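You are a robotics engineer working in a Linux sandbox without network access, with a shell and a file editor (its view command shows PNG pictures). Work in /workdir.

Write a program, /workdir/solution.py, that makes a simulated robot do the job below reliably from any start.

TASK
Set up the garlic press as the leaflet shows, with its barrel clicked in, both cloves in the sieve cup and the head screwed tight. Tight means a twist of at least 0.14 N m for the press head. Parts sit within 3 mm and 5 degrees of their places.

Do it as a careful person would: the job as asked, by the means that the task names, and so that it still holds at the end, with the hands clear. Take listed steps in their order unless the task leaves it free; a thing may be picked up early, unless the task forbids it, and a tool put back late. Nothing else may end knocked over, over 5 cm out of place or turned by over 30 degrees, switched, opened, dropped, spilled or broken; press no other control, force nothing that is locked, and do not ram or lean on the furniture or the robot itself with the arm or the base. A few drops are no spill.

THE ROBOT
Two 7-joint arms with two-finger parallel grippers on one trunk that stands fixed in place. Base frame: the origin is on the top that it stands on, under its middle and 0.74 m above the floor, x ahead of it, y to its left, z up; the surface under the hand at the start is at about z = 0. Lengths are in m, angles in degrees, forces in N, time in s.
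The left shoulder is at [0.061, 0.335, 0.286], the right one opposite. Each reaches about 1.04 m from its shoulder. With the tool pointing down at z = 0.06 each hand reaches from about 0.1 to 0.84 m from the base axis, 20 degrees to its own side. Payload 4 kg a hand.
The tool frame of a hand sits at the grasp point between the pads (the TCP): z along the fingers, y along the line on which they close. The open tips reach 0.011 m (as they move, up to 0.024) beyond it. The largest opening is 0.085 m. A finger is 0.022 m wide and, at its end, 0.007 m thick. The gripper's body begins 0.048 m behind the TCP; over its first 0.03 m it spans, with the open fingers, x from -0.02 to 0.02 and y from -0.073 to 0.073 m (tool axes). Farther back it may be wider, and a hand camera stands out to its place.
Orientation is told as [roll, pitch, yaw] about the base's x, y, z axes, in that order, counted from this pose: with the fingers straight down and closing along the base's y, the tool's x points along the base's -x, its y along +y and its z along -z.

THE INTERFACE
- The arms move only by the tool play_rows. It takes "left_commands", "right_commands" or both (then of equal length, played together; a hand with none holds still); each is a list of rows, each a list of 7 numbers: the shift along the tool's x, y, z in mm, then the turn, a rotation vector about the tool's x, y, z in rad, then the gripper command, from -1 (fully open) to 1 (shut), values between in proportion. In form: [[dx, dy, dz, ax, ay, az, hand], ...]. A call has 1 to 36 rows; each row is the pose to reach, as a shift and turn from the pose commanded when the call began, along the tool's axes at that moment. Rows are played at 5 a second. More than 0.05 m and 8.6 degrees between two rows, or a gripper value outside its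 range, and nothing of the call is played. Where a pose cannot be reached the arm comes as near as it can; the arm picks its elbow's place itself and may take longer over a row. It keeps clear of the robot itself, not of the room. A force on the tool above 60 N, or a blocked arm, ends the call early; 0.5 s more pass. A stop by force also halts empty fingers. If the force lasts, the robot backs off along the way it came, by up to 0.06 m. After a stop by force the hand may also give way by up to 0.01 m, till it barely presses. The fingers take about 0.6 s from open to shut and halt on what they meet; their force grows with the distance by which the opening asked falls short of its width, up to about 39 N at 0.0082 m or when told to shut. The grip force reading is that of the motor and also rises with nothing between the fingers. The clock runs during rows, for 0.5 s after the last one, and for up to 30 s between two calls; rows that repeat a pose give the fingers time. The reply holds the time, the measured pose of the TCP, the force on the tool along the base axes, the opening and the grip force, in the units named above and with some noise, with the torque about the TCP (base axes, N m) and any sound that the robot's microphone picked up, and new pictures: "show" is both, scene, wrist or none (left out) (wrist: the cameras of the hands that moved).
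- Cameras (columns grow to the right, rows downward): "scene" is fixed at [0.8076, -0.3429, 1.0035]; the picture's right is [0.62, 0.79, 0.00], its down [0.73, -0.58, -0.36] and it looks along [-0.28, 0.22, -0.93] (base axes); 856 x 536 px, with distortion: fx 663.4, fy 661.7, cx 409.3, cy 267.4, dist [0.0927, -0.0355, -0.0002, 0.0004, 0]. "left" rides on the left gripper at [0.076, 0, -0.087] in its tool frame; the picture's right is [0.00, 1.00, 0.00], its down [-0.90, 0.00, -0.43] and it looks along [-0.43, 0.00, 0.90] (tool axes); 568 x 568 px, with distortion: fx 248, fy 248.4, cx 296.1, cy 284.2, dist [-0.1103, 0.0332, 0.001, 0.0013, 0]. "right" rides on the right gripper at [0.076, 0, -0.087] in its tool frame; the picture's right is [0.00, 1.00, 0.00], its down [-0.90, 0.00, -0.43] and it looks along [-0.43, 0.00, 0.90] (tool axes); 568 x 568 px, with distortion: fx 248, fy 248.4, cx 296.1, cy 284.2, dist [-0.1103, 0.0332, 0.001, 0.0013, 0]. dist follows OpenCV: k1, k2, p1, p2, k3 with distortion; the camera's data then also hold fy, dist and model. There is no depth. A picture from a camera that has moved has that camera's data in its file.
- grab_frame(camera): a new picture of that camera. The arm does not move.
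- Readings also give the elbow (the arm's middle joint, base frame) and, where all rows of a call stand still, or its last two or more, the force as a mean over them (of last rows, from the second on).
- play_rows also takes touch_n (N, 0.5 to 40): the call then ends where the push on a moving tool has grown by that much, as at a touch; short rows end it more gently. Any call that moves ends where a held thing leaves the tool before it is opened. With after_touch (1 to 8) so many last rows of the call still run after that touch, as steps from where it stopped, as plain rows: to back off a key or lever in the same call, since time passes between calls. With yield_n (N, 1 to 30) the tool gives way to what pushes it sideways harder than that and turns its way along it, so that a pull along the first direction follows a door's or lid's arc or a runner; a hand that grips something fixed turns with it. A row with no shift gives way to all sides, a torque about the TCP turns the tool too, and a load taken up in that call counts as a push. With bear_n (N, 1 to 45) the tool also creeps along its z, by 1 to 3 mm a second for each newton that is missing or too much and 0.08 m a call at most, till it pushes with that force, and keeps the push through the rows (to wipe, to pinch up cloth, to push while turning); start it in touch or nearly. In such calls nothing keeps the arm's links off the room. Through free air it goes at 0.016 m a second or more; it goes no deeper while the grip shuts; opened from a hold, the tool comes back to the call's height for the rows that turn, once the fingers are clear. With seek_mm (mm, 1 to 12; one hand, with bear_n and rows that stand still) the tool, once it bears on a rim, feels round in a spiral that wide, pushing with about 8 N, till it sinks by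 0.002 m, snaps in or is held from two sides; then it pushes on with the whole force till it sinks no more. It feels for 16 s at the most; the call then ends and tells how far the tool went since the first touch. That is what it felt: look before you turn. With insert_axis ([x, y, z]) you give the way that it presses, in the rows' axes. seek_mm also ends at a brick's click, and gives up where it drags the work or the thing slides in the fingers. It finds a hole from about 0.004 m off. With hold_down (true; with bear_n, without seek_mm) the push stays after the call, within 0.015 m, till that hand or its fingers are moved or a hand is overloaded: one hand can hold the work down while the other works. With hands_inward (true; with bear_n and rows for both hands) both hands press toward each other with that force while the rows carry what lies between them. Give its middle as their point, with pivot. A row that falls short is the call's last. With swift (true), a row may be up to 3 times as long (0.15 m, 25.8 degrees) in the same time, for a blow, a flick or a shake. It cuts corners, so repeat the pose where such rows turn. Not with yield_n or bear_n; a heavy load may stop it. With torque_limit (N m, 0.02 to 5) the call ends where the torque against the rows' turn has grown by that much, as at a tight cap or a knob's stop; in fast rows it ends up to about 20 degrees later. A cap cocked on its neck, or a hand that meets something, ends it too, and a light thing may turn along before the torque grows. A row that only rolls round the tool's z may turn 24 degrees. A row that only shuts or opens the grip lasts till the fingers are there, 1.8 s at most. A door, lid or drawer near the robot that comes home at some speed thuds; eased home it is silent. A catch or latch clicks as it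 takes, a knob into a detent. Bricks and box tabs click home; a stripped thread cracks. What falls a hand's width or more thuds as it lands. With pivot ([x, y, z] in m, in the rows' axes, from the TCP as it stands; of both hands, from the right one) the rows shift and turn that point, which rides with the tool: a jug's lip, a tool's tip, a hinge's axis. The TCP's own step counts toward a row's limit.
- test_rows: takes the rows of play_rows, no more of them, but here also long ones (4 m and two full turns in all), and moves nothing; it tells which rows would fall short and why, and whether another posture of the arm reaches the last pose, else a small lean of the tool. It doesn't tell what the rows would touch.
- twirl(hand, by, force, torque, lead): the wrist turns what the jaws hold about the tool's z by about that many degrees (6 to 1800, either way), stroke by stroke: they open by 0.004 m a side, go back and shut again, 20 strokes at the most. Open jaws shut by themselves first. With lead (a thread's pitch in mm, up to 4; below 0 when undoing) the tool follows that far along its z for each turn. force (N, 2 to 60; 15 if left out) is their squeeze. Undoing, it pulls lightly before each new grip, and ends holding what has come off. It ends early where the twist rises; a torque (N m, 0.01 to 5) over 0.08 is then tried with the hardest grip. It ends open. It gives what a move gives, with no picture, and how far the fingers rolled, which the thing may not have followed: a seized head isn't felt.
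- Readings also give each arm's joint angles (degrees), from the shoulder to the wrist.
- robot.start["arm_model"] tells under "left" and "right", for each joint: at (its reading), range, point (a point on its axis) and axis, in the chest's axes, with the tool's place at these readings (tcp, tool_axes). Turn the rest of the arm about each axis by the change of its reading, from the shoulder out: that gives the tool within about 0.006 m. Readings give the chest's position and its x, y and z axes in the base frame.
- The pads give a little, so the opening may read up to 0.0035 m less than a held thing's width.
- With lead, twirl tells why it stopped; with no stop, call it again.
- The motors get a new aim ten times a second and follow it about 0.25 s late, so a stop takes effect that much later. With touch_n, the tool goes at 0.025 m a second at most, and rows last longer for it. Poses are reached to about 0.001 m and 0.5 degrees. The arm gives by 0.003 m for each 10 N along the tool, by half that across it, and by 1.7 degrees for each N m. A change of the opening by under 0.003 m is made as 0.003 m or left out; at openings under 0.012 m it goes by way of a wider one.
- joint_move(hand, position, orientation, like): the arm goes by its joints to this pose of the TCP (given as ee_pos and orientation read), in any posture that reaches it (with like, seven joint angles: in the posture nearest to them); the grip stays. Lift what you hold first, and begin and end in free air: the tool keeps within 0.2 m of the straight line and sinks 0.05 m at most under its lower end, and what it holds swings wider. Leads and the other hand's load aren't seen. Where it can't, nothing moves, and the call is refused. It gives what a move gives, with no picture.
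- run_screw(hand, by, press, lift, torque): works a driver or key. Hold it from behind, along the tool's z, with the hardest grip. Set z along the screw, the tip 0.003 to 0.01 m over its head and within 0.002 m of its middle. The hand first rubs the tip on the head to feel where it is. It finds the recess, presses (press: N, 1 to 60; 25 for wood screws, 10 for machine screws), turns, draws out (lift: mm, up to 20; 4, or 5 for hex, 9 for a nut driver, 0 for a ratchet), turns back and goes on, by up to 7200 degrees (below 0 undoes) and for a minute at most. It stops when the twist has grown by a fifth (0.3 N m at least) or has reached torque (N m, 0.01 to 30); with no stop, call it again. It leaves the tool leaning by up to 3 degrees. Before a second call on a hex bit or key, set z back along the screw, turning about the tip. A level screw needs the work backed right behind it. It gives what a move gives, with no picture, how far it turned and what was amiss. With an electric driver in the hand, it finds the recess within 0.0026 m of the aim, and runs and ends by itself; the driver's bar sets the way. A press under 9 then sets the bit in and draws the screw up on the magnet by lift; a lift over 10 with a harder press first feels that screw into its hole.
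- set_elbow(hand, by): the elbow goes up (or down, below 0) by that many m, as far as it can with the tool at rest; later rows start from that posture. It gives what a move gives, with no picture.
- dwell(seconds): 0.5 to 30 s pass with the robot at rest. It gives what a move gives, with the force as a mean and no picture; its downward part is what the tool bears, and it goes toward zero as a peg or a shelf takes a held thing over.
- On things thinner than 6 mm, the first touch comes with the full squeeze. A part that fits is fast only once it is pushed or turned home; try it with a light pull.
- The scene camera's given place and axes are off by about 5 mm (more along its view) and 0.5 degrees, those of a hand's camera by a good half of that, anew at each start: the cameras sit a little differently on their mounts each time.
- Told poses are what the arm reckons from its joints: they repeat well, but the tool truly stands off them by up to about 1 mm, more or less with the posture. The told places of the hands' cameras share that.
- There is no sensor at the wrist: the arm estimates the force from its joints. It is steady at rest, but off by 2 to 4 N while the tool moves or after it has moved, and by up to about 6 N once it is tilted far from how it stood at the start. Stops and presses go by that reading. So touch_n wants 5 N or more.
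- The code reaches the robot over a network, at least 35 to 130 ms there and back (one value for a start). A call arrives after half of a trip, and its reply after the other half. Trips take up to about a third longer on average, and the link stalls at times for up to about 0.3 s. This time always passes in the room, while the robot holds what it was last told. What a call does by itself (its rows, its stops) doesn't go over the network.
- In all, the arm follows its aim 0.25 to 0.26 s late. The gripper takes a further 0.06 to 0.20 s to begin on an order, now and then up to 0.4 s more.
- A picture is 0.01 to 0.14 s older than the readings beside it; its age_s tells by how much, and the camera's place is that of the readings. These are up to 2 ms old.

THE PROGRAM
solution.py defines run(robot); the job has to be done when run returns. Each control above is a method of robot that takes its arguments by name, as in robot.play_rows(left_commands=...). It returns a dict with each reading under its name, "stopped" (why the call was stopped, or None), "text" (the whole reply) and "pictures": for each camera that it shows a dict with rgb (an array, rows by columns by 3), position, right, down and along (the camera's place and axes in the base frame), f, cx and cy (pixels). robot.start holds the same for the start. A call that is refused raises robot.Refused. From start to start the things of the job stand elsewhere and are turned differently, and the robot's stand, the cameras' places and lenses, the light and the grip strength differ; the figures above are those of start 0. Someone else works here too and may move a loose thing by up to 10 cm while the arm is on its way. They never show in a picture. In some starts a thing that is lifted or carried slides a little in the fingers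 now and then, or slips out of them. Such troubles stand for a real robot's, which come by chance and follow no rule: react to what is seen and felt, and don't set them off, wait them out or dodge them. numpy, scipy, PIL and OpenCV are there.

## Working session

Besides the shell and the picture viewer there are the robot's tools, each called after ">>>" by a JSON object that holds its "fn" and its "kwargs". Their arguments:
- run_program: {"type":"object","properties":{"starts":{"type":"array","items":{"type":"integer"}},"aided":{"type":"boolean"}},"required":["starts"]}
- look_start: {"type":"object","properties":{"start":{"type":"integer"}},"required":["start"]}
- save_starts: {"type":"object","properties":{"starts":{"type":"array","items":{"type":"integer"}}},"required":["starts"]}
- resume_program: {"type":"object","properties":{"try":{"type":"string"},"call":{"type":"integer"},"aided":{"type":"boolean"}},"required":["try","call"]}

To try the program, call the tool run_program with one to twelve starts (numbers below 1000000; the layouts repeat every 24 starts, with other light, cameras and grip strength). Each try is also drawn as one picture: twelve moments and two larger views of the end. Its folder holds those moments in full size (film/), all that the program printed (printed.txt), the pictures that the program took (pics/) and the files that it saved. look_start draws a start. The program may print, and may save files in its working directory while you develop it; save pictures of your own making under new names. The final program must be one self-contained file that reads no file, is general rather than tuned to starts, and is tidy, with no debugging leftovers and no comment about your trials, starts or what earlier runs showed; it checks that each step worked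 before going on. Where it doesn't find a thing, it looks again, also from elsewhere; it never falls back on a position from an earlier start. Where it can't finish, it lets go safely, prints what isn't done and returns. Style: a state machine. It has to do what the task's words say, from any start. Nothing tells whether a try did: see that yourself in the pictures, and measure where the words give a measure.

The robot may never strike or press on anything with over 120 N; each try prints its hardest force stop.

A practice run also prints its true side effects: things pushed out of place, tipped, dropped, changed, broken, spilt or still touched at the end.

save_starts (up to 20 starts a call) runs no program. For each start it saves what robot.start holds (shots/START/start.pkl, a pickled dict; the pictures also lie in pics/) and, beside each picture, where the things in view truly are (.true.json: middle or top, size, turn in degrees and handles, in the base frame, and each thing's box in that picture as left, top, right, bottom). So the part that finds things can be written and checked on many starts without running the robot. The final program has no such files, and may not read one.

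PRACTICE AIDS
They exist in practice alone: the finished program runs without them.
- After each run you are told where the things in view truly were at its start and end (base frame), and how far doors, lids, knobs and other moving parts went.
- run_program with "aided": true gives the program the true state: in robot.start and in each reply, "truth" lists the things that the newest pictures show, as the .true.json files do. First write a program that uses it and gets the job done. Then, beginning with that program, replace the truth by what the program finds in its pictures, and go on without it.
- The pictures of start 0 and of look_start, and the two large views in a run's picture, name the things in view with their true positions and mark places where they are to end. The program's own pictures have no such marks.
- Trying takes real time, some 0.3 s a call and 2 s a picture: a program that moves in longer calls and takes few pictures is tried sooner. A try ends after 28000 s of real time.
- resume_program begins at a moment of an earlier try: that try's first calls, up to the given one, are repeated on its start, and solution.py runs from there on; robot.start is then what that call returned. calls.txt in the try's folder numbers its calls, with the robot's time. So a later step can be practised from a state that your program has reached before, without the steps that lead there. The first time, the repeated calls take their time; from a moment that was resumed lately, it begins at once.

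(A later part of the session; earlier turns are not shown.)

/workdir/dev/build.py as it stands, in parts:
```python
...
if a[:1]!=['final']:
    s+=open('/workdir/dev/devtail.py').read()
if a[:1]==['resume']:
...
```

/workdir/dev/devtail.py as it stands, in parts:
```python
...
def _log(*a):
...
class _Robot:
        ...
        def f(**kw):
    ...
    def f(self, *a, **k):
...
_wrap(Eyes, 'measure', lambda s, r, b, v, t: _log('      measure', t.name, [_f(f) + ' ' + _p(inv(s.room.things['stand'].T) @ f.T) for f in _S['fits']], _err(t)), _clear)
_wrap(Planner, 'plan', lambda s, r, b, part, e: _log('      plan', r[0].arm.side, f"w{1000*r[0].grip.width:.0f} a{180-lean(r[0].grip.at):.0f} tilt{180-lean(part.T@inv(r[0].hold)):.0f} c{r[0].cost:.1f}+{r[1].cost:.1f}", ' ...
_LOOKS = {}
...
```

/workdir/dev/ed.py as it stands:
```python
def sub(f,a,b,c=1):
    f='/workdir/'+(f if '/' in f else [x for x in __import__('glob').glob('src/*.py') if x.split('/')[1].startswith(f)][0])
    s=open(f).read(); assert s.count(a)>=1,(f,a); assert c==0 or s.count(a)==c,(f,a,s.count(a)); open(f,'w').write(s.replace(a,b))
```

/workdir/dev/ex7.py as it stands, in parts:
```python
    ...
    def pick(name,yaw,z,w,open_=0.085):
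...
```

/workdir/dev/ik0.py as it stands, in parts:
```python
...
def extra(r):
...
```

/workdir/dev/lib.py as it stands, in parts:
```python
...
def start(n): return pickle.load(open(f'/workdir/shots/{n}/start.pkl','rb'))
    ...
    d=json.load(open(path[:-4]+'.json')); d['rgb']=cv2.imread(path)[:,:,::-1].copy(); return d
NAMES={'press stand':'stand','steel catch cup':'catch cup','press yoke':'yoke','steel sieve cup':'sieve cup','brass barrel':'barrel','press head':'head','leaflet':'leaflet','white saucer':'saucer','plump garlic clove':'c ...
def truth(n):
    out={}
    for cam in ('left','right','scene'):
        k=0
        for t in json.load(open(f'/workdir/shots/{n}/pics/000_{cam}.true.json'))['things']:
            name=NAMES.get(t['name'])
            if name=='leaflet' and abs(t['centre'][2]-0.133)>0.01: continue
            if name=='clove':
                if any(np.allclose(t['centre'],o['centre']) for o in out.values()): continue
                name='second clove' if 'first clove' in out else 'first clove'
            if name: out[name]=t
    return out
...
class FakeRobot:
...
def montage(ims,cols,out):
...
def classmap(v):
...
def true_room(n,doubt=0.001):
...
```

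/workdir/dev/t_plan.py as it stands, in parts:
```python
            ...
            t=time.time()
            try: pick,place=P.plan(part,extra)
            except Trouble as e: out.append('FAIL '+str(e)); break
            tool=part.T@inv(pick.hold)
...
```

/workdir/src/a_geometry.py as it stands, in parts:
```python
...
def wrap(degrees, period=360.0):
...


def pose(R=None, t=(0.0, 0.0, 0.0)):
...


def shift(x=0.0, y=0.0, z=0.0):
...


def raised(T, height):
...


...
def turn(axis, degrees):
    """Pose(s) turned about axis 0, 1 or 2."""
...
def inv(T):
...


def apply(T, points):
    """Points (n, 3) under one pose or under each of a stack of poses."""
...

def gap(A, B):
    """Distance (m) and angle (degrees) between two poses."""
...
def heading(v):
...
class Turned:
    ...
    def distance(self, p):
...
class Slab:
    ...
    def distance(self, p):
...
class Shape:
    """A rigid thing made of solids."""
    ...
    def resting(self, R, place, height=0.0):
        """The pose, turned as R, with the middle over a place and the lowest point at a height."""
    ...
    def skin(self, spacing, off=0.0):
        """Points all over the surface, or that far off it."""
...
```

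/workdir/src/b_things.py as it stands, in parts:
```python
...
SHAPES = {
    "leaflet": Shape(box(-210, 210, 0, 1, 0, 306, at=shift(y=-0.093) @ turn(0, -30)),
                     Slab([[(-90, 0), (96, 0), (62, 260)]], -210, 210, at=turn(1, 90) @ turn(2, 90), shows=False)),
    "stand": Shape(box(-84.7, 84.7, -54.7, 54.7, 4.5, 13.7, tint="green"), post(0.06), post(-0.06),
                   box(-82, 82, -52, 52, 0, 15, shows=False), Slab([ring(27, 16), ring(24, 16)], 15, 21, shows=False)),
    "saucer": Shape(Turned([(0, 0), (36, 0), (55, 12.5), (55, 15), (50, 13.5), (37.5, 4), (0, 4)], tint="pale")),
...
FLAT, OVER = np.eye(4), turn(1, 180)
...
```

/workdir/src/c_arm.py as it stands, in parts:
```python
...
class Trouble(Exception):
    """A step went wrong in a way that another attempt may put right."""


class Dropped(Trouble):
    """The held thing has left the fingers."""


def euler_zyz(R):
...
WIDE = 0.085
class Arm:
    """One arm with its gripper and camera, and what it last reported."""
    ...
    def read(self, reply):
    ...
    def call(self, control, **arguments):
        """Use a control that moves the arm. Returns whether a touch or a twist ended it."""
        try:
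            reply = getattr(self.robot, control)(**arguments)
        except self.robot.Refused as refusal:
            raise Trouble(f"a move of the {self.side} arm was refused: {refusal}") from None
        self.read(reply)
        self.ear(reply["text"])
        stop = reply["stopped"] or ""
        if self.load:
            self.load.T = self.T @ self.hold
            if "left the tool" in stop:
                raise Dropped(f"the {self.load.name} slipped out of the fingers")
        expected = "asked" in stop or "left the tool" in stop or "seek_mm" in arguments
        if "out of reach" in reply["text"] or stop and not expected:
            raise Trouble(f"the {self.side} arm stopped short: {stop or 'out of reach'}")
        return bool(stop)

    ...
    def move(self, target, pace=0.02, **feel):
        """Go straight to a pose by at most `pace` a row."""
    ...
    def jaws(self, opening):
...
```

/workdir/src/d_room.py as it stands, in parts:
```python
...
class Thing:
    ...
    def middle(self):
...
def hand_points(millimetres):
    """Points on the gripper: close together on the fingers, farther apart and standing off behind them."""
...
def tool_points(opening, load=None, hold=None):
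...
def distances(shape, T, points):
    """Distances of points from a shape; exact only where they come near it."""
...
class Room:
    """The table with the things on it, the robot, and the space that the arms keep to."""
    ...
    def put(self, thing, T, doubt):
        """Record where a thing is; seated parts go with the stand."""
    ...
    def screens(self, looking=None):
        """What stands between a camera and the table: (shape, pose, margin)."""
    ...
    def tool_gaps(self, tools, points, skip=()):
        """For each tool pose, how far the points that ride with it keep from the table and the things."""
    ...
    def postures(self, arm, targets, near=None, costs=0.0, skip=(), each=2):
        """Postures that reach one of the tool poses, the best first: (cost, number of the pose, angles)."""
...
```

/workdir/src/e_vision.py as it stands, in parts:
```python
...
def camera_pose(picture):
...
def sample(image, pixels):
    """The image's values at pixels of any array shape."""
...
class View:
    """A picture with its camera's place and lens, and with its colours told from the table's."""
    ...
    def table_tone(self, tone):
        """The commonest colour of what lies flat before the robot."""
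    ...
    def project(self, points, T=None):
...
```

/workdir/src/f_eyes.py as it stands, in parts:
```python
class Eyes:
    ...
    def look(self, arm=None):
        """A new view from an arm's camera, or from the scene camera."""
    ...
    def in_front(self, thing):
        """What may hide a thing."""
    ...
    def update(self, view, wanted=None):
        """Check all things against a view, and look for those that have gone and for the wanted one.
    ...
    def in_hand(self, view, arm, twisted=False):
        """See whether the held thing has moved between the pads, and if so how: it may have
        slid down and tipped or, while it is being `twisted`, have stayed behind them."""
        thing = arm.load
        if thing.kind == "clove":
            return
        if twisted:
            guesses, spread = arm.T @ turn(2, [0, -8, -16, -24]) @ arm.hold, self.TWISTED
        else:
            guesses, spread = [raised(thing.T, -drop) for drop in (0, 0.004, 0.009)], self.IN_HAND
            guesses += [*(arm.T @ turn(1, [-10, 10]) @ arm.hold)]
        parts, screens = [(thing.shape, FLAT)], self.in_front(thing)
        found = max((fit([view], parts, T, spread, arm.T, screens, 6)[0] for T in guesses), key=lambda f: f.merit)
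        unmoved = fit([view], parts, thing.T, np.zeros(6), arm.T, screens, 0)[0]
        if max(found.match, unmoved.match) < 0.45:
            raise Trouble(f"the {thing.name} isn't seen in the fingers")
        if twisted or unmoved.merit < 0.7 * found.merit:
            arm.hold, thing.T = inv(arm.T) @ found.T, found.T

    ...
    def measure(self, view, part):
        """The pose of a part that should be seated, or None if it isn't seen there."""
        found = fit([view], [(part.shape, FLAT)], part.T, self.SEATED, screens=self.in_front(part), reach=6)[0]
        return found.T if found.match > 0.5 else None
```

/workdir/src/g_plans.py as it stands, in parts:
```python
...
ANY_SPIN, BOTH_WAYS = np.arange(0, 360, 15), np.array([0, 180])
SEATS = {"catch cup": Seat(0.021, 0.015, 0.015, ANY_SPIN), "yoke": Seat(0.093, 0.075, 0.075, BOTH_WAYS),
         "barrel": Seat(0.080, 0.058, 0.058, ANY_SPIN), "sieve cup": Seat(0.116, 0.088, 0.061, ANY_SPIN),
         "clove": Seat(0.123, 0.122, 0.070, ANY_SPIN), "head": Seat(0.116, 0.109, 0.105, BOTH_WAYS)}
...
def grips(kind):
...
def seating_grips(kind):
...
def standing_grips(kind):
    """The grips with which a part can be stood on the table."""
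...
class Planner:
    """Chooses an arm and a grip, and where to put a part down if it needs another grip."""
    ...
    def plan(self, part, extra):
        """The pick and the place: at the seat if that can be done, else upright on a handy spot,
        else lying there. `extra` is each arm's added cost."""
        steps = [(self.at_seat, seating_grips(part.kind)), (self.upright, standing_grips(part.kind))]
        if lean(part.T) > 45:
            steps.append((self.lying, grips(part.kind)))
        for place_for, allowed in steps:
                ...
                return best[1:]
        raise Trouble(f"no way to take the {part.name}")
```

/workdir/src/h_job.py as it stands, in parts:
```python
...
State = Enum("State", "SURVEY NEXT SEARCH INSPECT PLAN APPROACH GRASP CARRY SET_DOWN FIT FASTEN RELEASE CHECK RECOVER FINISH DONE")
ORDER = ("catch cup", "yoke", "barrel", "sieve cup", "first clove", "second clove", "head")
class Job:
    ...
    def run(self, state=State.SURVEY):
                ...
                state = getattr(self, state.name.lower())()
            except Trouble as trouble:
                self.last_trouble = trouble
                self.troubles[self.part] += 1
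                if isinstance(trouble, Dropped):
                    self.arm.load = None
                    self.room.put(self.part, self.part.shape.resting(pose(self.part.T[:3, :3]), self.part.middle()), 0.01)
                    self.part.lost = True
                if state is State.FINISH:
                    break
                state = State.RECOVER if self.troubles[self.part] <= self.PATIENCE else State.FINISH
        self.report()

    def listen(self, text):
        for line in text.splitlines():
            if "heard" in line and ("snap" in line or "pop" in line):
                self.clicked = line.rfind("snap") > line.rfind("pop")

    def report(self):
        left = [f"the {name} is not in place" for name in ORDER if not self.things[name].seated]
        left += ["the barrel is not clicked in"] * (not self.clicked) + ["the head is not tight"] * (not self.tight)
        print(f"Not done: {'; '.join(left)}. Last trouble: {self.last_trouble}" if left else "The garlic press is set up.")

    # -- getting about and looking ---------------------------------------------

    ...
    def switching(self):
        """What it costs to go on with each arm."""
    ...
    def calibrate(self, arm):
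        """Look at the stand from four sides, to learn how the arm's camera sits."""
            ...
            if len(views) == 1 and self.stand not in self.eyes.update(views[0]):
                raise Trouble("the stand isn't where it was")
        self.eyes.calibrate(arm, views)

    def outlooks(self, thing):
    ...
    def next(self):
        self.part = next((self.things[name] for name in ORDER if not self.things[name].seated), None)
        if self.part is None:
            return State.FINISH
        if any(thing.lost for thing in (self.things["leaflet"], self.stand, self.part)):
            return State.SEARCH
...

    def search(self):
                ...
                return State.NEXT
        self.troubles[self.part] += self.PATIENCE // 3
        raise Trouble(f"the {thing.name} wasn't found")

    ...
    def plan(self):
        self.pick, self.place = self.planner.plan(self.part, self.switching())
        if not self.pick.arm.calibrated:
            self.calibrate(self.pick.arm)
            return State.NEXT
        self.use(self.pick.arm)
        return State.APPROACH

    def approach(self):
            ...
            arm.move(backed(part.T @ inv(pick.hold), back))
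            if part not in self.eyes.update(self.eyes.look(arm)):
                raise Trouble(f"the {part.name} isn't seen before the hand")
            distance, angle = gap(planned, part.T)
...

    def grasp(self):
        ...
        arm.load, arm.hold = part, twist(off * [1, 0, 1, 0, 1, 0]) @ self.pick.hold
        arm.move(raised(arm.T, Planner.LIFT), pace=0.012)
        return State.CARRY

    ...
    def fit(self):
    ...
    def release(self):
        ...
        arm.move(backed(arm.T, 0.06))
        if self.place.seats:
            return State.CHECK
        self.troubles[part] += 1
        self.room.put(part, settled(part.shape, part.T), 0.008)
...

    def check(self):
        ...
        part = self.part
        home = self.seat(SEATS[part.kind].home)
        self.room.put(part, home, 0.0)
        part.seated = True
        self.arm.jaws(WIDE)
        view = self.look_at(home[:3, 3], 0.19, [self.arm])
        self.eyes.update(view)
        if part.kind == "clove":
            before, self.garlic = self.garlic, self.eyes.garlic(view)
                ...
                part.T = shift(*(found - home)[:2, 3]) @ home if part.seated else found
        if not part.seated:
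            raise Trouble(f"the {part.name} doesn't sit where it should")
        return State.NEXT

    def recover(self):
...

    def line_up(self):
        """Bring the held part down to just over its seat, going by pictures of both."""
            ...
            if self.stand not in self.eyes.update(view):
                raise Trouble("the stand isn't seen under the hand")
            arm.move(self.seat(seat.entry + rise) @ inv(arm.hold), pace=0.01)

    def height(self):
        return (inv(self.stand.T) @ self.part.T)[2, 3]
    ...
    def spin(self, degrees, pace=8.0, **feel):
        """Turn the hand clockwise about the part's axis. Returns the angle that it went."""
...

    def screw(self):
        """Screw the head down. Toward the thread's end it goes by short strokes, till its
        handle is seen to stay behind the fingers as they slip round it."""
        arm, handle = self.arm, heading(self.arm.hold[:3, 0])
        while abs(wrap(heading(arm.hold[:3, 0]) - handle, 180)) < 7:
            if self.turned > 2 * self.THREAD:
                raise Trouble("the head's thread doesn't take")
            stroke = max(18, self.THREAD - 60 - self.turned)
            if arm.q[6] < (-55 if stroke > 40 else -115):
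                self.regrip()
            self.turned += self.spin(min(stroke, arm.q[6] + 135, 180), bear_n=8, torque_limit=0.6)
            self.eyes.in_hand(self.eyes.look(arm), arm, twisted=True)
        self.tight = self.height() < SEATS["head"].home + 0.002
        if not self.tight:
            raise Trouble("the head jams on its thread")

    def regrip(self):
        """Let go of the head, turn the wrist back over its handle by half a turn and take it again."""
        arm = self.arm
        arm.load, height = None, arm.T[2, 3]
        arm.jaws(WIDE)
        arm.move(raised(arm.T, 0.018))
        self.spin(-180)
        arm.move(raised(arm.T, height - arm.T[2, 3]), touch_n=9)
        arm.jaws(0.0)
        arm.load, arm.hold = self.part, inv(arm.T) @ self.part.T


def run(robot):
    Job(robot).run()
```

```bash
cd /workdir/dev; cat > t_tone.py <<'EOF'
from lib import *
ims=[]
for n in map(int,sys.argv[1:]):
    st=start(n); rb=FakeRobot(st); arms=[Arm(rb,s,None) for s in('left','right')]; room=Room(arms); tr=true_room(n)
    p=st['pictures']['scene']; v=View(p,camera_pose(p),room.screens())
    red, green, blue = np.log(cv2.GaussianBlur(v.rgb, (0, 0), 1.0) + 8).transpose(2, 0, 1)
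    tone = np.dstack([(red + green + blue) / 3, red - green, green - blue]); tt=v.table_tone(tone[1::4, 1::4])
    out=[]
    for k,pts in (('stand',[(x,y,15) for x in(-40,0,40) for y in (-40,40)]),('yoke',[(x,0,5) for x in(-45,-38,38,45)])):
        t=tr.things[k]
        if t.T is None: continue
        u=v.project(apply(t.T,np.array(pts)/1000)); out.append(f'{k} {np.round(np.median(sample(tone,u),0)-tt,2)} g{np.median(sample(v.tints["green"],u)):.2f}')
    print(n,np.round(tt,2),*out)
    ims+=[v.rgb.astype(np.uint8)[::2,::2],classmap(v)[::2,::2]]
montage(ims[:16],4,'../tmp/m.png')
EOF
python t_tone.py 4 2 7 10 27 37 16 29 $(seq 0 39)
```

```text
4 [5.03 0.04 0.09] stand [-0.76 -0.22 -0.05] g1.00 yoke [-0.89 -0.23 -0.  ] g1.00
2 [5.12 0.12 0.08] stand [-0.79 -0.21 -0.04] g1.00 yoke [-0.93 -0.27  0.02] g1.00
7 [5.08 0.09 0.14] stand [-0.82 -0.22 -0.03] g1.00 yoke [-1.01 -0.26  0.02] g1.00
10 [5.03 0.06 0.17] stand [-0.76 -0.2  -0.06] g1.00 yoke [-0.94 -0.25 -0.01] g1.00
27 [5.01 0.07 0.13] stand [-0.77 -0.19 -0.05] g1.00 yoke [-0.84 -0.26 -0.01] g1.00
37 [5.1  0.02 0.12] stand [-0.69 -0.18 -0.06] g1.00 yoke [-0.84 -0.23 -0.  ] g1.00
16 [5.05 0.09 0.15] stand [-0.89 -0.24 -0.02] g1.00 yoke [-0.76 -0.23 -0.03] g1.00
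29 [5.08 0.03 0.11] stand [-0.95 -0.28  0.01] g1.00 yoke [-0.94 -0.3   0.03] g1.00
0 [4.95 0.05 0.11] stand [-0.54 -0.15 -0.02] g0.50 yoke [-0.86 -0.26  0.  ] g1.00
1 [4.96 0.08 0.18] stand [-0.85 -0.2  -0.05] g1.00 yoke [-0.86 -0.25 -0.01] g1.00
2 [5.12 0.12 0.08] stand [-0.79 -0.21 -0.04] g1.00 yoke [-0.93 -0.27  0.02] g1.00
3 [5.03 0.08 0.17] stand [-0.81 -0.22 -0.03] g1.00 yoke [-0.86 -0.19 -0.02] g0.94
4 [5.03 0.04 0.09] stand [-0.76 -0.22 -0.05] g1.00 yoke [-0.89 -0.23 -0.  ] g1.00
5 [4.86 0.08 0.17] stand [-0.88 -0.25 -0.03] g1.00 yoke [-0.89 -0.27 -0.01] g1.00
6 [5.12 0.02 0.1 ] stand [-0.89 -0.22  0.02] g1.00 yoke [-0.97 -0.3   0.02] g1.00
7 [5.08 0.09 0.14] stand [-0.82 -0.22 -0.03] g1.00 yoke [-1.01 -0.26  0.02] g1.00
8 [4.93 0.1  0.19] stand [-0.84 -0.25 -0.03] g1.00 yoke [-0.93 -0.26  0.02] g1.00
9 [4.86 0.03 0.11] stand [-0.84 -0.25 -0.03] g1.00 yoke [-0.96 -0.3   0.01] g1.00
10 [5.03 0.06 0.17] stand [-0.76 -0.2  -0.06] g1.00 yoke [-0.94 -0.25 -0.01] g1.00
11 [4.99 0.09 0.17] stand [-0.75 -0.2  -0.07] g1.00 yoke [-0.82 -0.23 -0.02] g1.00
12 [5.2  0.05 0.15] stand [-0.84 -0.22 -0.  ] g1.00 yoke [-0.91 -0.27  0.01] g1.00
13 [5.01 0.04 0.07] stand [-0.82 -0.22 -0.05] g1.00 yoke [-0.91 -0.17 -0.01] g0.62
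14 [5.19 0.04 0.12] stand [-0.84 -0.23 -0.02] g1.00 yoke [-0.82 -0.26 -0.  ] g1.00
15 [4.87 0.09 0.15] stand [-0.8  -0.23 -0.05] g1.00 yoke [-0.89 -0.28  0.  ] g1.00
16 [5.05 0.09 0.15] stand [-0.89 -0.24 -0.02] g1.00 yoke [-0.76 -0.23 -0.03] g1.00
17 [5.22 0.13 0.18] stand [-0.83 -0.25 -0.02] g1.00 yoke [-0.67 -0.18 -0.05] g1.00
18 [5.06 0.03 0.07] stand [-0.76 -0.2  -0.03] g1.00 yoke [-0.85 -0.23  0.  ] g1.00
19 [5.08 0.12 0.19] stand [-0.86 -0.21 -0.05] g1.00 yoke [-0.97 -0.27  0.  ] g1.00
20 [4.81 0.03 0.12] stand [-0.76 -0.2  -0.07] g1.00 yoke [-0.86 -0.26 -0.04] g1.00
21 [4.84 0.11 0.2 ] stand [-0.9  -0.26 -0.02] g1.00 yoke [-0.9  -0.28 -0.  ] g1.00
22 [4.97 0.07 0.16] stand [-0.82 -0.24 -0.04] g1.00 yoke [-0.94 -0.28  0.01] g1.00
23 [5.14 0.13 0.23] stand [-0.8  -0.19 -0.04] g1.00 yoke [-0.86 -0.26  0.01] g1.00
24 [4.98 0.06 0.16] stand [-0.54 -0.15 -0.07] g0.50 yoke [-0.89 -0.29  0.  ] g1.00
25 [4.93 0.06 0.17] stand [-0.81 -0.21 -0.06] g1.00 yoke [-0.85 -0.26 -0.01] g1.00
26 [5.02 0.05 0.14] stand [-0.79 -0.23 -0.05] g1.00 yoke [-0.97 -0.28  0.03] g1.00
27 [5.01 0.07 0.13] stand [-0.77 -0.19 -0.05] g1.00 yoke [-0.84 -0.26 -0.01] g1.00
28 [4.93 0.06 0.15] stand [-0.95 -0.28 -0.  ] g1.00 yoke [-0.96 -0.3   0.02] g1.00
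29 [5.08 0.03 0.11] stand [-0.95 -0.28  0.01] g1.00 yoke [-0.94 -0.3   0.03] g1.00
30 [5.   0.06 0.14] stand [-0.83 -0.25 -0.02] g1.00 yoke [-0.94 -0.28  0.02] g1.00
31 [4.8  0.13 0.16] stand [-0.82 -0.23 -0.05] g1.00 yoke [-1.03 -0.24  0.03] g1.00
32 [5.24 0.06 0.14] stand [-0.85 -0.25 -0.02] g1.00 yoke [-0.86 -0.27  0.01] g1.00
33 [4.9  0.04 0.12] stand [-0.8  -0.22 -0.05] g1.00 yoke [-0.9  -0.21 -0.01] g0.96
34 [4.83 0.06 0.13] stand [-0.82 -0.24 -0.04] g1.00 yoke [-0.94 -0.28  0.01] g1.00
35 [5.14 0.   0.08] stand [-0.69 -0.19 -0.06] g1.00 yoke [-0.9  -0.27  0.01] g1.00
36 [5.01 0.13 0.19] stand [ 0.12 -0.05 -0.14] g0.00 yoke [-0.97 -0.29  0.04] g1.00
37 [5.1  0.02 0.12] stand [-0.69 -0.18 -0.06] g1.00 yoke [-0.84 -0.23 -0.  ] g1.00
38 [ 4.89 -0.    0.1 ] stand [-0.84 -0.24 -0.04] g1.00 yoke [-0.81 -0.25 -0.03] g1.00
39 [5.17 0.07 0.16] stand [-0.88 -0.23 -0.02] g1.00 yoke [-0.87 -0.27  0.  ] g1.00
```

View /workdir/tmp/m.png

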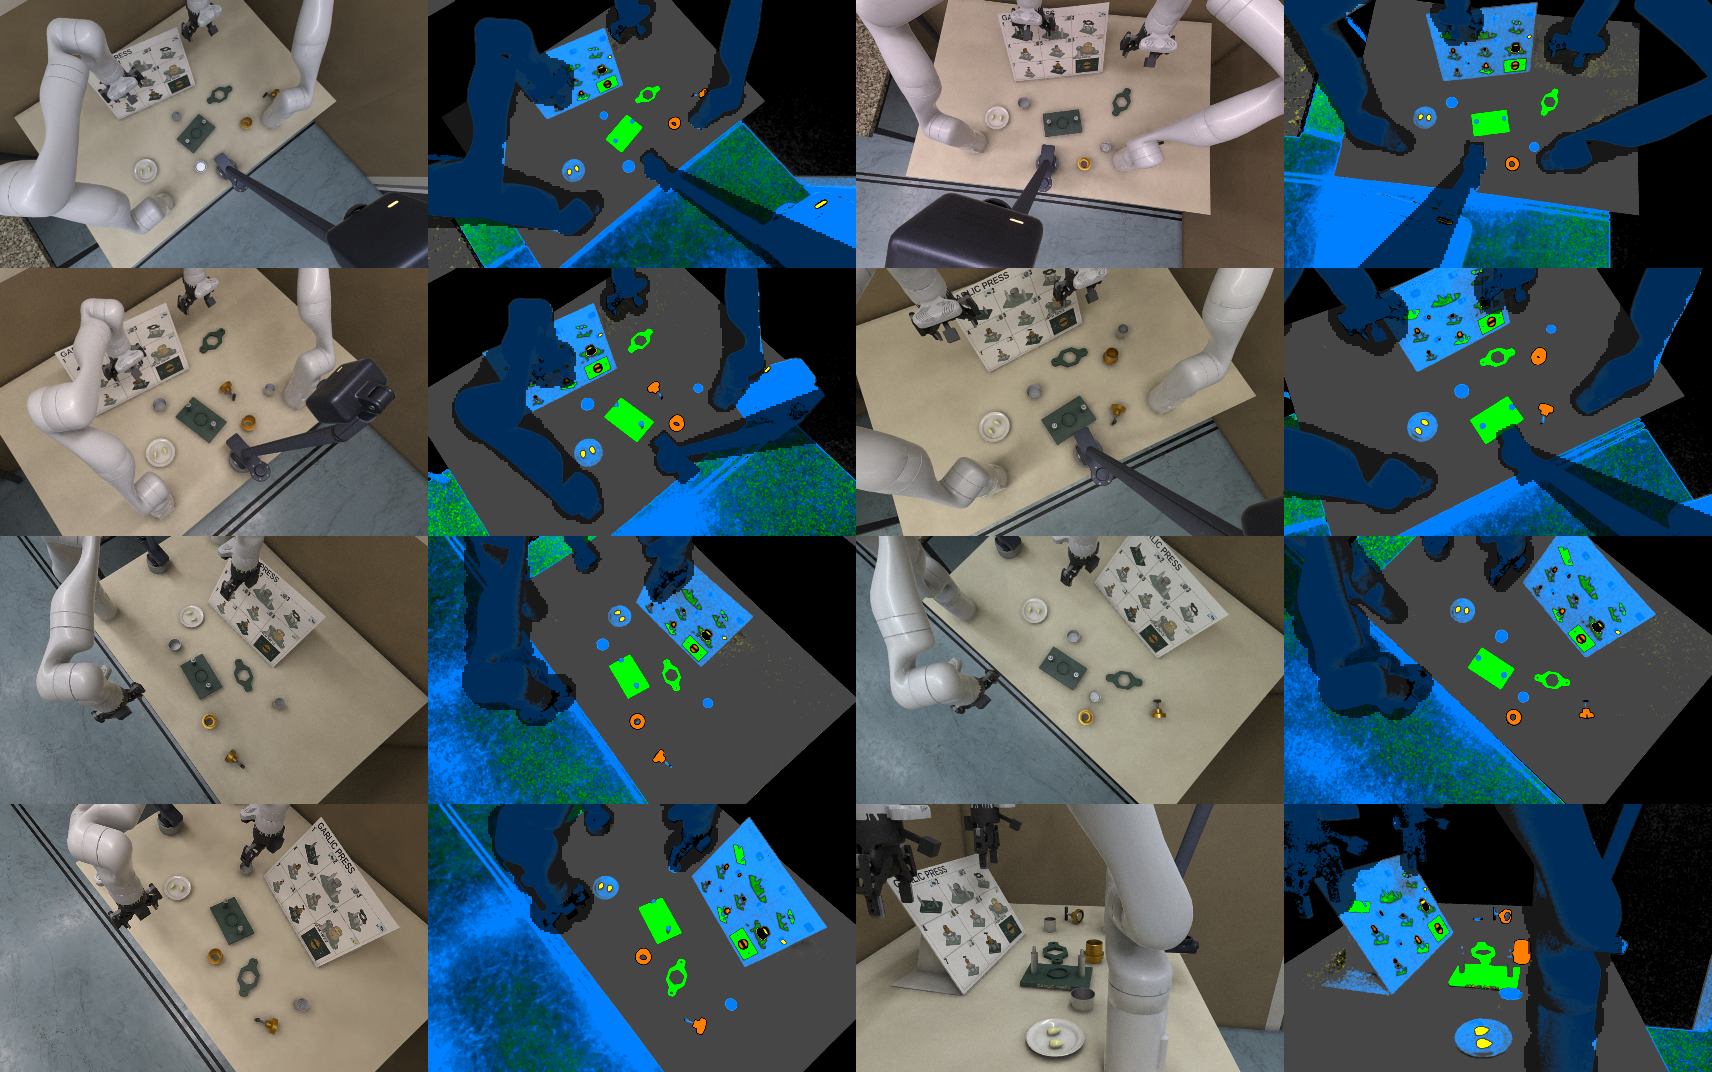

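```bash
cd /workdir; python - <<'EOF'
import sys; sys.path.insert(0,'dev')
from ed import sub
sub('e','''    points = Shape(shape.solids[0]).skin(shape.radius / 10)
    points = points[shape.distance(points) > -0.0008]
''','''    points = shape.skin(shape.radius / 10)
    points = points[Shape(shape.solids[0]).distance(points) < 0.002]
''')
EOF
cd dev; export OMP_NUM_THREADS=1 OPENBLAS_NUM_THREADS=1; python -m cProfile -s cumtime t_search.py 4 2 | head -40 | cut -c1-150
```

```text
4 stand:0.89 sauce:0.67 catch:0.83 yoke:0.91 barre:0.87 sieve:0.74 head:0.83 first:0.85 secon:0.79 24s
2 stand:0.89 sauce:0.68 catch:0.84 yoke:0.95 barre:0.84 sieve:0.84 head:- first:0.82 secon:0.81 18s
         10978561 function calls (10963532 primitive calls) in 43.068 seconds

   Ordered by: cumulative time

   ncalls  tottime  percall  cumtime  percall filename:lineno(function)
    421/1    0.007    0.000   43.070   43.070 {built-in method builtins.exec}
        1    0.003    0.003   43.070   43.070 t_search.py:1(<module>)
        2    0.001    0.000   41.757   20.878 f_eyes.py:51(search)
       84    0.005    0.000   39.022    0.465 f_eyes.py:66(finds)
      132    0.002    0.000   38.296    0.290 t_search.py:8(spy)
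      132    0.630    0.005   38.293    0.290 e_vision.py:231(recognise)
     2148    1.072    0.000   16.113    0.008 e_vision.py:211(likeness)
     8152    2.769    0.000   13.965    0.002 a_geometry.py:244(hides)
     2558    0.217    0.000   10.684    0.004 a_geometry.py:236(edges)
   106453    1.288    0.000   10.627    0.000 a_geometry.py:214(distance)
      204    0.004    0.000    8.416    0.041 t_search.py:10(spyfit)
      204    0.365    0.002    8.412    0.041 e_vision.py:149(fit)
    28731    6.255    0.000    7.515    0.000 e_vision.py:67(project)
   206956    3.870    0.000    6.769    0.000 a_geometry.py:120(__call__)
     6371    2.992    0.000    6.016    0.001 e_vision.py:87(open_at)
   147593    0.535    0.000    5.454    0.000 a_geometry.py:139(distance)
      612    0.043    0.000    4.860    0.008 e_vision.py:132(outline)
     2768    0.774    0.000    3.352    0.001 a_geometry.py:148(edges)
   423495    0.593    0.000    3.340    0.000 fromnumeric.py:2241(clip)
   513488    0.412    0.000    2.988    0.000 fromnumeric.py:51(_wrapfunc)
     3380    0.076    0.000    2.880    0.001 d_room.py:55(hidden)
    59363    0.732    0.000    2.783    0.000 a_geometry.py:178(distance)
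   208727    2.750    0.000    2.750    0.000 {method 'reduce' of 'numpy.ufunc' objects}
        2    0.002    0.001    2.664    1.332 e_vision.py:263(find_leaflet)
        4    0.403    0.101    2.552    0.638 e_vision.py:273(best_of)
   423495    0.257    0.000    2.323    0.000 {method 'clip' of 'numpy.ndarray' objects}
       63    0.006    0.000    2.142    0.034 __init__.py:1(<module>)
   423495    2.066    0.000    2.066    0.000 _methods.py:98(_clip)
     6983    0.680    0.000    2.052    0.000 e_vision.py:84(frames)
    10876    0.083    0.000    1.603    0.000 e_vision.py:16(sample)
   125969    0.382    0.000    1.484    0.000 fromnumeric.py:69(_wrapreduction)
     7489    0.032    0.000    1.375    0.000 fromnumeric.py:2589(all)
     8735    0.047    0.000    1.357    0.000 fromnumeric.py:89(_wrapreduction_any_all)
```

```bash
cd /workdir; cat > tmp/e2.py <<'EOF'
import sys; sys.path.insert(0,'dev')
from ed import sub
sub('c','''    """A step went wrong in a way that another attempt may put right."""

''','''    """A step went wrong in a way that another attempt may put right."""

    def __init__(self, what, weight=1):
        super().__init__(what)
        self.weight = weight

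''')
sub('c','''            raise Trouble(f"the {self.side} arm stopped short: {stop or 'out of reach'}")''',
'''            raise Trouble(f"the {self.side} arm stopped short: {stop or 'out of reach'}", 3 if stop else 1)''')
sub('h','''            except Trouble as trouble:
                self.last_trouble = trouble
                self.troubles[self.part] += 1
                if isinstance(trouble, Dropped):
                    self.arm.load = None
                    self.room.put(self.part, self.part.shape.resting(pose(self.part.T[:3, :3]), self.part.middle()), 0.01)
                    self.part.lost = True
                if state is State.FINISH:
                    break
                state = State.RECOVER if self.troubles[self.part] <= self.PATIENCE else State.FINISH
        self.report()
''','''            except Trouble as trouble:
                state = self.after_trouble(state, trouble)
        self.report()

    def after_trouble(self, state, trouble):
        part, self.last_trouble = self.part, trouble
        self.troubles[part] += trouble.weight
        if isinstance(trouble, Dropped):
            self.arm.load, part.upset = None, 1.0
            part.seated = state in (State.FIT, State.FASTEN)
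            if not part.seated:
                self.room.put(part, part.shape.resting(pose(part.T[:3, :3]), part.middle()), 0.01)
                part.lost = True
        if state is State.FINISH:
            return State.DONE
        return State.RECOVER if self.troubles[part] <= self.PATIENCE else State.FINISH

    def is_done(self, part):
        """Whether a part needs no more handling. Once the head is on, the barrel is pressed through it."""
        if part.kind == "barrel":
            return part.seated and (self.clicked or self.things["head"].seated)
        return part.seated and (part.kind != "head" or self.clicked and self.tight)
''')
sub('h','''        self.part = next((self.things[name] for name in ORDER if not self.things[name].seated), None)
        if self.part is None:
            return State.FINISH
''','''        left = [self.things[name] for name in ORDER if not self.is_done(self.things[name])]
        if not left:
            return State.FINISH
        self.part = min((part for part in left if part.kind == left[0].kind), key=lambda part: (part.lost, self.troubles[part]))
''')
sub('h','''        self.troubles[self.part] += self.PATIENCE // 3
        raise Trouble(f"the {thing.name} wasn't found")''','''        thing.upset, thing.ghosts = 1.0, []
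        raise Trouble(f"the {thing.name} wasn't found", 5)''')
sub('h','''            self.part.lost = True
            raise Trouble(f"the {self.part.name} isn't where it was")
''','''            self.refute(self.part)
''')
sub('h','''                raise Trouble("the stand isn't where it was")
        self.eyes.calibrate(arm, views)
''','''                self.refute(self.stand)
        self.eyes.calibrate(arm, views)

    def refute(self, thing):
        thing.lost = True
        thing.ghosts.append(thing.T[:3, 3])
        raise Trouble(f"the {thing.name} isn't where it was seen")
''')
sub('h','''        self.pick, self.place = self.planner.plan(self.part, self.switching())
        if not self.pick.arm.calibrated:''','''        self.pick, self.place = self.planner.plan(self.part, self.switching())
        if self.pick is None:
            self.part.doubt = 0.005 * (not self.part.seated)
            raise Trouble(f"there is no way to take the {self.part.name}", 2)
        if not self.pick.arm.calibrated:''')
sub('g','''        raise Trouble(f"no way to take the {part.name}")''','''        return None, None''')
sub('g','''        steps = [(self.at_seat, seating_grips(part.kind)), (self.upright, standing_grips(part.kind))]
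''','''        if part.seated:
            picks = [pick for arm in self.room.arms for pick in self.picks(arm, part, seating_grips(part.kind))]
            return min(picks, key=lambda pick: pick.cost + extra[pick.arm], default=None), None
        steps = [(self.at_seat, seating_grips(part.kind)), (self.upright, standing_grips(part.kind))]
''')
sub('g','''        else lying there. `extra` is each arm's added cost."""''','''        else lying there; a seated part is only taken hold of. `extra` is each arm's added cost."""''')
sub('h','''            if part not in self.eyes.update(self.eyes.look(arm)):
                raise Trouble(f"the {part.name} isn't seen before the hand")''','''            if (self.stand if part.seated else part) not in self.eyes.update(self.eyes.look(arm)):
                part.doubt = 0.005 * (not part.seated)
                raise Trouble(f"the {part.name} isn't seen before the hand")''')
sub('h','''        arm.move(raised(arm.T, Planner.LIFT), pace=0.012)
        return State.CARRY''','''        if part.seated:
            return State.FASTEN
        arm.move(raised(arm.T, Planner.LIFT), pace=0.012)
        return State.CARRY''')
sub('h','''        if self.place.seats:
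            return State.CHECK
        self.troubles''','''        if part.seated:
            return State.CHECK
        self.troubles''')
sub('h','''        home = self.seat(SEATS[part.kind].home)
        self.room.put(part, home, 0.0)
        part.seated = True
''','''        home = self.seat(self.home())
        self.room.put(part, home, 0.0)
''')
sub('h','''        if not part.seated:
            raise Trouble(f"the {part.name} doesn't sit where it should")
''','''        if not part.seated:
            part.upset, self.turned, self.tight = 1.0, 0.0, False
            raise Trouble(f"the {part.name} doesn't sit where it should")
''')
sub('h','''        arm.jaws(WIDE)
        return State.NEXT

    def finish''','''        arm.jaws(WIDE)
        return State.CHECK if self.part and self.part.seated and not self.stand.lost else State.NEXT

    def finish''')
sub('h','''    def line_up(self):''','''    def home(self):
        """The height at which the part should sit by now."""
        seat = SEATS[self.part.kind]
        return seat.home + (self.part.kind == "head") * (seat.release - seat.home) * max(0, 1 - self.turned / self.THREAD)

    def line_up(self):''')
sub('h','''                raise Trouble("the stand isn't seen under the hand")
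''','''                raise Trouble("the stand isn't seen under the hand")
            if np.linalg.norm((self.seat(0) - self.part.T)[:2, 3]) > 0.015:
                raise Trouble("the stand has moved")
''')
s=open('src/h_job.py').read()
a=s.index('    def screw('); b=s.index('def run(robot)')
s=s[:a]+'''    def screw(self):
        """Screw the head down. Toward the thread's end it goes by short strokes, till its
        handle is seen to stay behind the fingers as they slip round it."""
        arm, stalls = self.arm, 0
        while self.turned < 2 * self.THREAD and stalls < 2:
            stroke = 15 if stalls else max(15, self.THREAD - 45 - self.turned)
            if arm.q[6] < (-55 if stroke > 40 else -115):
                self.regrip()
            handle = heading(arm.hold[:3, 0])
            self.turned += self.spin(min(stroke, arm.q[6] + 135, 180), bear_n=8, torque_limit=0.6)
            self.eyes.in_hand(self.eyes.look(arm), arm, twisted=True)
            behind = abs(wrap(heading(arm.hold[:3, 0]) - handle, 180))
            self.turned -= behind
            stalls = stalls + 1 if behind > 7 else 0
            if stalls and self.turned > self.THREAD - 90:
                self.tight = True
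                return
        raise Trouble("the head jams on its thread" if stalls else "the head's thread doesn't take", 3)

    def regrip(self):
        """Let go of the head, turn the wrist back over its handle by half a turn and take it again."""
        arm, head = self.arm, self.part
        arm.load, head.T = None, self.seat(self.home())
        arm.jaws(WIDE)
        arm.move(raised(arm.T, 0.018))
        self.spin(-180)
        target = min(head.T @ turn(2, BOTH_WAYS) @ self.pick.grip.at, key=lambda T: gap(arm.T, T)[1])
        arm.move(target, touch_n=9)
        arm.jaws(0.0)
        arm.load, arm.hold = head, inv(arm.T) @ head.T


'''+s[b:]
open('src/h_job.py','w').write(s)
sub('f','turn(2, [0, -8, -16, -24])','turn(2, np.arange(0, -50, -8))')
sub('f','''        found = fit([view], [(part.shape, FLAT)], part.T, self.SEATED, screens=self.in_front(part), reach=6)[0]
        return found.T if found.match > 0.5 else None''','''        fits = [fit([view], [(part.shape, FLAT)], raised(part.T, rise), self.SEATED, screens=self.in_front(part), reach=6)[0]
                for rise in (0, 0.007, 0.014, 0.028)]
        best = max(fits, key=lambda f: f.merit)
        return next((f.T for f in fits if f.match > 0.5 and f.merit >= 0.75 * best.merit), None)''')
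sub('dev/devtail.py',"""lambda s, r, b, part, e: _log('      plan', r[0].arm.side,""","""lambda s, r, b, part, e: r[1] and _log('      plan', r[0].arm.side,""")
sub('dev/t_plan.py',"""            try: pick,place=P.plan(part,extra)
            except Trouble as e: out.append('FAIL '+str(e)); break""","""            pick,place=P.plan(part,extra)
            if pick is None: out.append('FAIL'); break""")
EOF
python tmp/e2.py; python dev/build.py; cd dev;  export OMP_NUM_THREADS=1 OPENBLAS_NUM_THREADS=1; (python t_plan.py $(seq 0 11) > ../tmp/p1.txt 2>&1 &  python t_plan.py $(seq 12 23) > ../tmp/p2.txt 2>&1; wait); cat ../tmp/p1.txt ../tmp/p2.txt | grep -E "FAIL|Error|->" | cut -c1-220
```

```text
2015 lines
0 head         r w25 a75 z27.1 tilt33 c4.3+3.8 (0.63,-0.18) lean15 0.7s -> r w54 a0 z4.8 tilt0 c1.0+1.3 SEAT 0.1s
1 head         r w25 a60 z26.0 tilt30 c2.1+1.9 (0.62,-0.26) lean0 1.5s -> r w54 a0 z4.8 tilt0 c1.0+1.0 SEAT 0.1s
2 head         r w54 a135 z9.2 tilt45 c4.5+1.8 (0.27,-0.24) lean90 1.1s -> l w25 a75 z27.1 tilt21 c3.2+3.5 (0.34,-0.19) lean15 1.8s -> l w54 a0 z4.8 tilt0 c1.3+1.2 SEAT 0.1s
3 head         r w25 a90 z27.5 tilt30 c4.2+5.6 (0.65,-0.34) lean15 0.4s -> r w54 a0 z4.8 tilt0 c1.1+0.8 SEAT 0.1s
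4 barrel       r w47 a45 z35.3 tilt45 c2.1+1.5 (0.14,-0.18) lean0 0.7s -> l w47 a0 z27.5 tilt0 c1.4+0.9 SEAT 0.2s
4 head         r w25 a45 z24.3 tilt47 c2.5+2.7 (0.22,-0.20) lean0 0.2s -> l w54 a0 z4.8 tilt0 c1.6+1.4 SEAT 0.1s
5 head         r w25 a90 z27.5 tilt15 c4.4+5.0 (0.15,-0.17) lean15 0.4s -> r w25 a45 z24.3 tilt45 c3.2+1.3 (0.14,-0.16) lean0 0.4s -> r w25 a45 z24.3 tilt45 c3.1+1.3 (0.14,-0.16) lean0 0.3s -> r w25 a45 z24.3 tilt45 c3.1
6 yoke         r w72 a45 z4.3 tilt45 c3.7+5.2 (0.20,0.02) lean0 1.5s -> r w72 a0 z-3.5 tilt0 c2.1+0.4 SEAT 0.1s
6 head         l w25 a60 z26.0 tilt30 c2.8+2.2 (0.64,-0.24) lean0 1.1s -> r w54 a0 z4.8 tilt0 c1.0+0.9 SEAT 0.1s
7 head         r w25 a75 z27.1 tilt15 c2.6+3.7 (0.25,-0.16) lean15 1.2s -> r w25 a45 z24.3 tilt45 c3.1+1.2 (0.24,-0.16) lean0 0.4s -> r w25 a45 z24.3 tilt45 c3.1+1.2 (0.24,-0.16) lean0 0.3s -> r w25 a45 z24.3 tilt45 c3.1
8 head         r w25 a75 z27.1 tilt15 c2.1+3.3 (0.66,-0.33) lean15 0.6s -> r w54 a0 z4.8 tilt0 c1.3+0.9 SEAT 0.1s
9 head         r w25 a60 z26.0 tilt30 c1.9+2.5 (0.24,-0.12) lean0 0.6s -> r w54 a0 z4.8 tilt0 c3.0+1.4 SEAT 0.2s
10 head         r w25 a60 z26.0 tilt30 c3.5+4.1 (0.19,-0.20) lean15 0.8s -> l w54 a0 z4.8 tilt0 c1.9+1.7 SEAT 0.1s
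11 yoke         r w52 a30 z2.0 tilt30 c4.4+4.6 (0.46,-0.04) lean0 0.6s -> r w72 a0 z-3.5 tilt0 c1.8+0.3 SEAT 0.1s
11 head         r w25 a60 z26.0 tilt30 c2.6+2.1 (0.56,-0.02) lean0 0.9s -> r w54 a0 z4.8 tilt0 c1.1+1.2 SEAT 0.1s
12 head         r w54 a135 z9.2 tilt47 c6.1+2.2 (0.15,-0.16) lean90 1.1s -> l w25 a75 z27.1 tilt15 c2.7+3.6 (0.21,-0.10) lean15 0.8s -> l w54 a0 z4.8 tilt0 c1.6+1.7 SEAT 0.2s
13 head         r w25 a90 z27.5 tilt45 c6.8+5.0 (0.57,-0.04) lean15 0.4s -> r w54 a0 z4.8 tilt0 c1.2+1.0 SEAT 0.1s
14 head         r w25 a60 z26.0 tilt30 c2.5+6.0 (0.54,-0.28) lean0 0.6s -> r w54 a0 z4.8 tilt0 c1.2+1.2 SEAT 0.1s
15 head         r w25 a75 z27.1 tilt21 c2.5+3.6 (0.63,-0.24) lean15 0.7s -> r w54 a0 z4.8 tilt0 c1.1+1.0 SEAT 0.1s
16 head         r w25 a45 z24.3 tilt45 c2.6+2.1 (0.64,-0.26) lean0 0.6s -> r w54 a0 z4.8 tilt0 c1.0+0.9 SEAT 0.1s
17 head         r w25 a75 z27.1 tilt21 c2.6+3.6 (0.61,-0.20) lean15 1.1s -> r w54 a0 z4.8 tilt0 c1.1+1.0 SEAT 0.1s
18 head         r w25 a75 z27.1 tilt21 c2.6+3.6 (0.65,-0.34) lean15 0.6s -> r w54 a0 z4.8 tilt0 c1.0+0.9 SEAT 0.1s
19 yoke         r w72 a45 z4.3 tilt45 c3.3+4.5 (0.54,-0.02) lean0 0.7s -> r w72 a0 z-3.5 tilt0 c1.5+0.2 SEAT 0.1s
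19 head         r w25 a90 z27.5 tilt15 c2.8+4.8 (0.57,-0.05) lean15 0.5s -> r w54 a0 z4.8 tilt0 c1.1+0.7 SEAT 0.1s
20 yoke         r w52 a30 z2.0 tilt30 c4.3+4.2 (0.26,-0.02) lean0 1.5s -> r w72 a0 z-3.5 tilt0 c1.9+0.8 SEAT 0.1s
20 head         r w25 a45 z24.3 tilt45 c2.8+2.3 (0.46,-0.02) lean0 0.3s -> r w54 a0 z4.8 tilt0 c1.3+0.9 SEAT 0.1s
21 head         r w25 a75 z27.1 tilt47 c6.9+3.8 (0.61,-0.16) lean15 0.6s -> r w54 a0 z4.8 tilt0 c1.2+1.1 SEAT 0.1s
22 head         l w25 a60 z26.0 tilt30 c2.2+2.6 (0.20,-0.14) lean0 0.5s -> l w54 a0 z4.8 tilt0 c1.6+1.8 SEAT 0.1s
23 head         r w25 a45 z24.3 tilt45 c2.9+2.0 (0.62,-0.24) lean0 0.3s -> r w54 a0 z4.8 tilt0 c1.0+0.9 SEAT 0.1s
```

```bash
cd /workdir/dev; cat > t_spin.py <<'EOF'
from lib import *
g=grips('head')[0]
for a in range(0,91,10):
    print(a,[round(1000*distances(SHAPES['head'],FLAT,apply(turn(2,a)@g.at,p[p[:,2]<-0.005])).min(),1) for p in (hand_points(54),hand_points(70),hand_points(85))],end='; ')
print()
for n in map(int,sys.argv[1:]):
    room=true_room(n); P=Planner(room); st=room.things['stand']
    for name in ['catch cup','yoke','barrel','sieve cup','first clove','second clove','head']:
        part=room.things[name]; room.put(part,st.T@shift(z=SEATS[part.kind].home),0.0); part.seated=True
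    yaws=np.arange(0,360,10); tools=part.T@turn(2,yaws)@g.at; pts=tool_points(WIDE); pts=pts[pts[:,2]<0]
    gaps=room.tool_gaps(tools,pts,(part,))
    print(n,_ if 0 else np.round(st.T[:2,3],3),''.join('#' if x<0 else '+' if x<0.005 else '.' for x in gaps))
    for arm in room.arms:
        ok=set(k for c,k,q in room.postures(arm,tools,None,0.0,(part,)))
        print('   ',arm.side[0].ljust(14),''.join('.' if k in ok else '#' for k in range(36)))
EOF
python t_spin.py 2 4 5 7 9 10 12 22 0 1 6
```

```text
0 [np.float64(11.6), np.float64(11.8), np.float64(11.4)]; 10 [np.float64(9.6), np.float64(11.2), np.float64(11.2)]; 20 [np.float64(5.8), np.float64(10.8), np.float64(11.2)]; 30 [np.float64(2.0), np.float64(6.6), np.float64(11.2)]; 40 [np.float64(-0.4), np.float64(4.0), np.float64(9.6)]; 50 [np.float64(-0.8), np.float64(2.6), np.float64(7.5)]; 60 [np.float64(-1.4), np.float64(0.6), np.float64(5.8)]; 70 [np.float64(-1.8), np.float64(-0.2), np.float64(4.6)]; 80 [np.float64(-1.4), np.float64(-0.4), np.float64(4.2)]; 90 [np.float64(-1.6), np.float64(-1.4), np.float64(3.6)]; 
2 [ 0.195 -0.042] ....................................
    l              ....................................
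    r              ....................................
4 [0.228 0.007] ....................................
    l              ....................................
    r              ....................................
5 [0.222 0.026] ....................................
    l              ....................................
    r              ....................................
7 [0.219 0.022] ....................................
    l              ....................................
    r              ....................................
9 [0.226 0.09 ] ....................................
    l              ....................................
    r              ....................................
10 [0.135 0.008] ....................................
    l              ....................................
    r              ....................................
12 [0.295 0.099] ....................................
    l              ....................................
    r              ....................................
22 [0.259 0.055] ....................................
    l              ....................................
    r              ....................................
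0 [ 0.451 -0.071] ....................................
    l              ....................................
    r              ....................................
1 [ 0.452 -0.216] ....................................
    l              ....................................
    r              ....................................
6 [ 0.484 -0.093] ....................................
    l              ....................................
    r              ....................................
```

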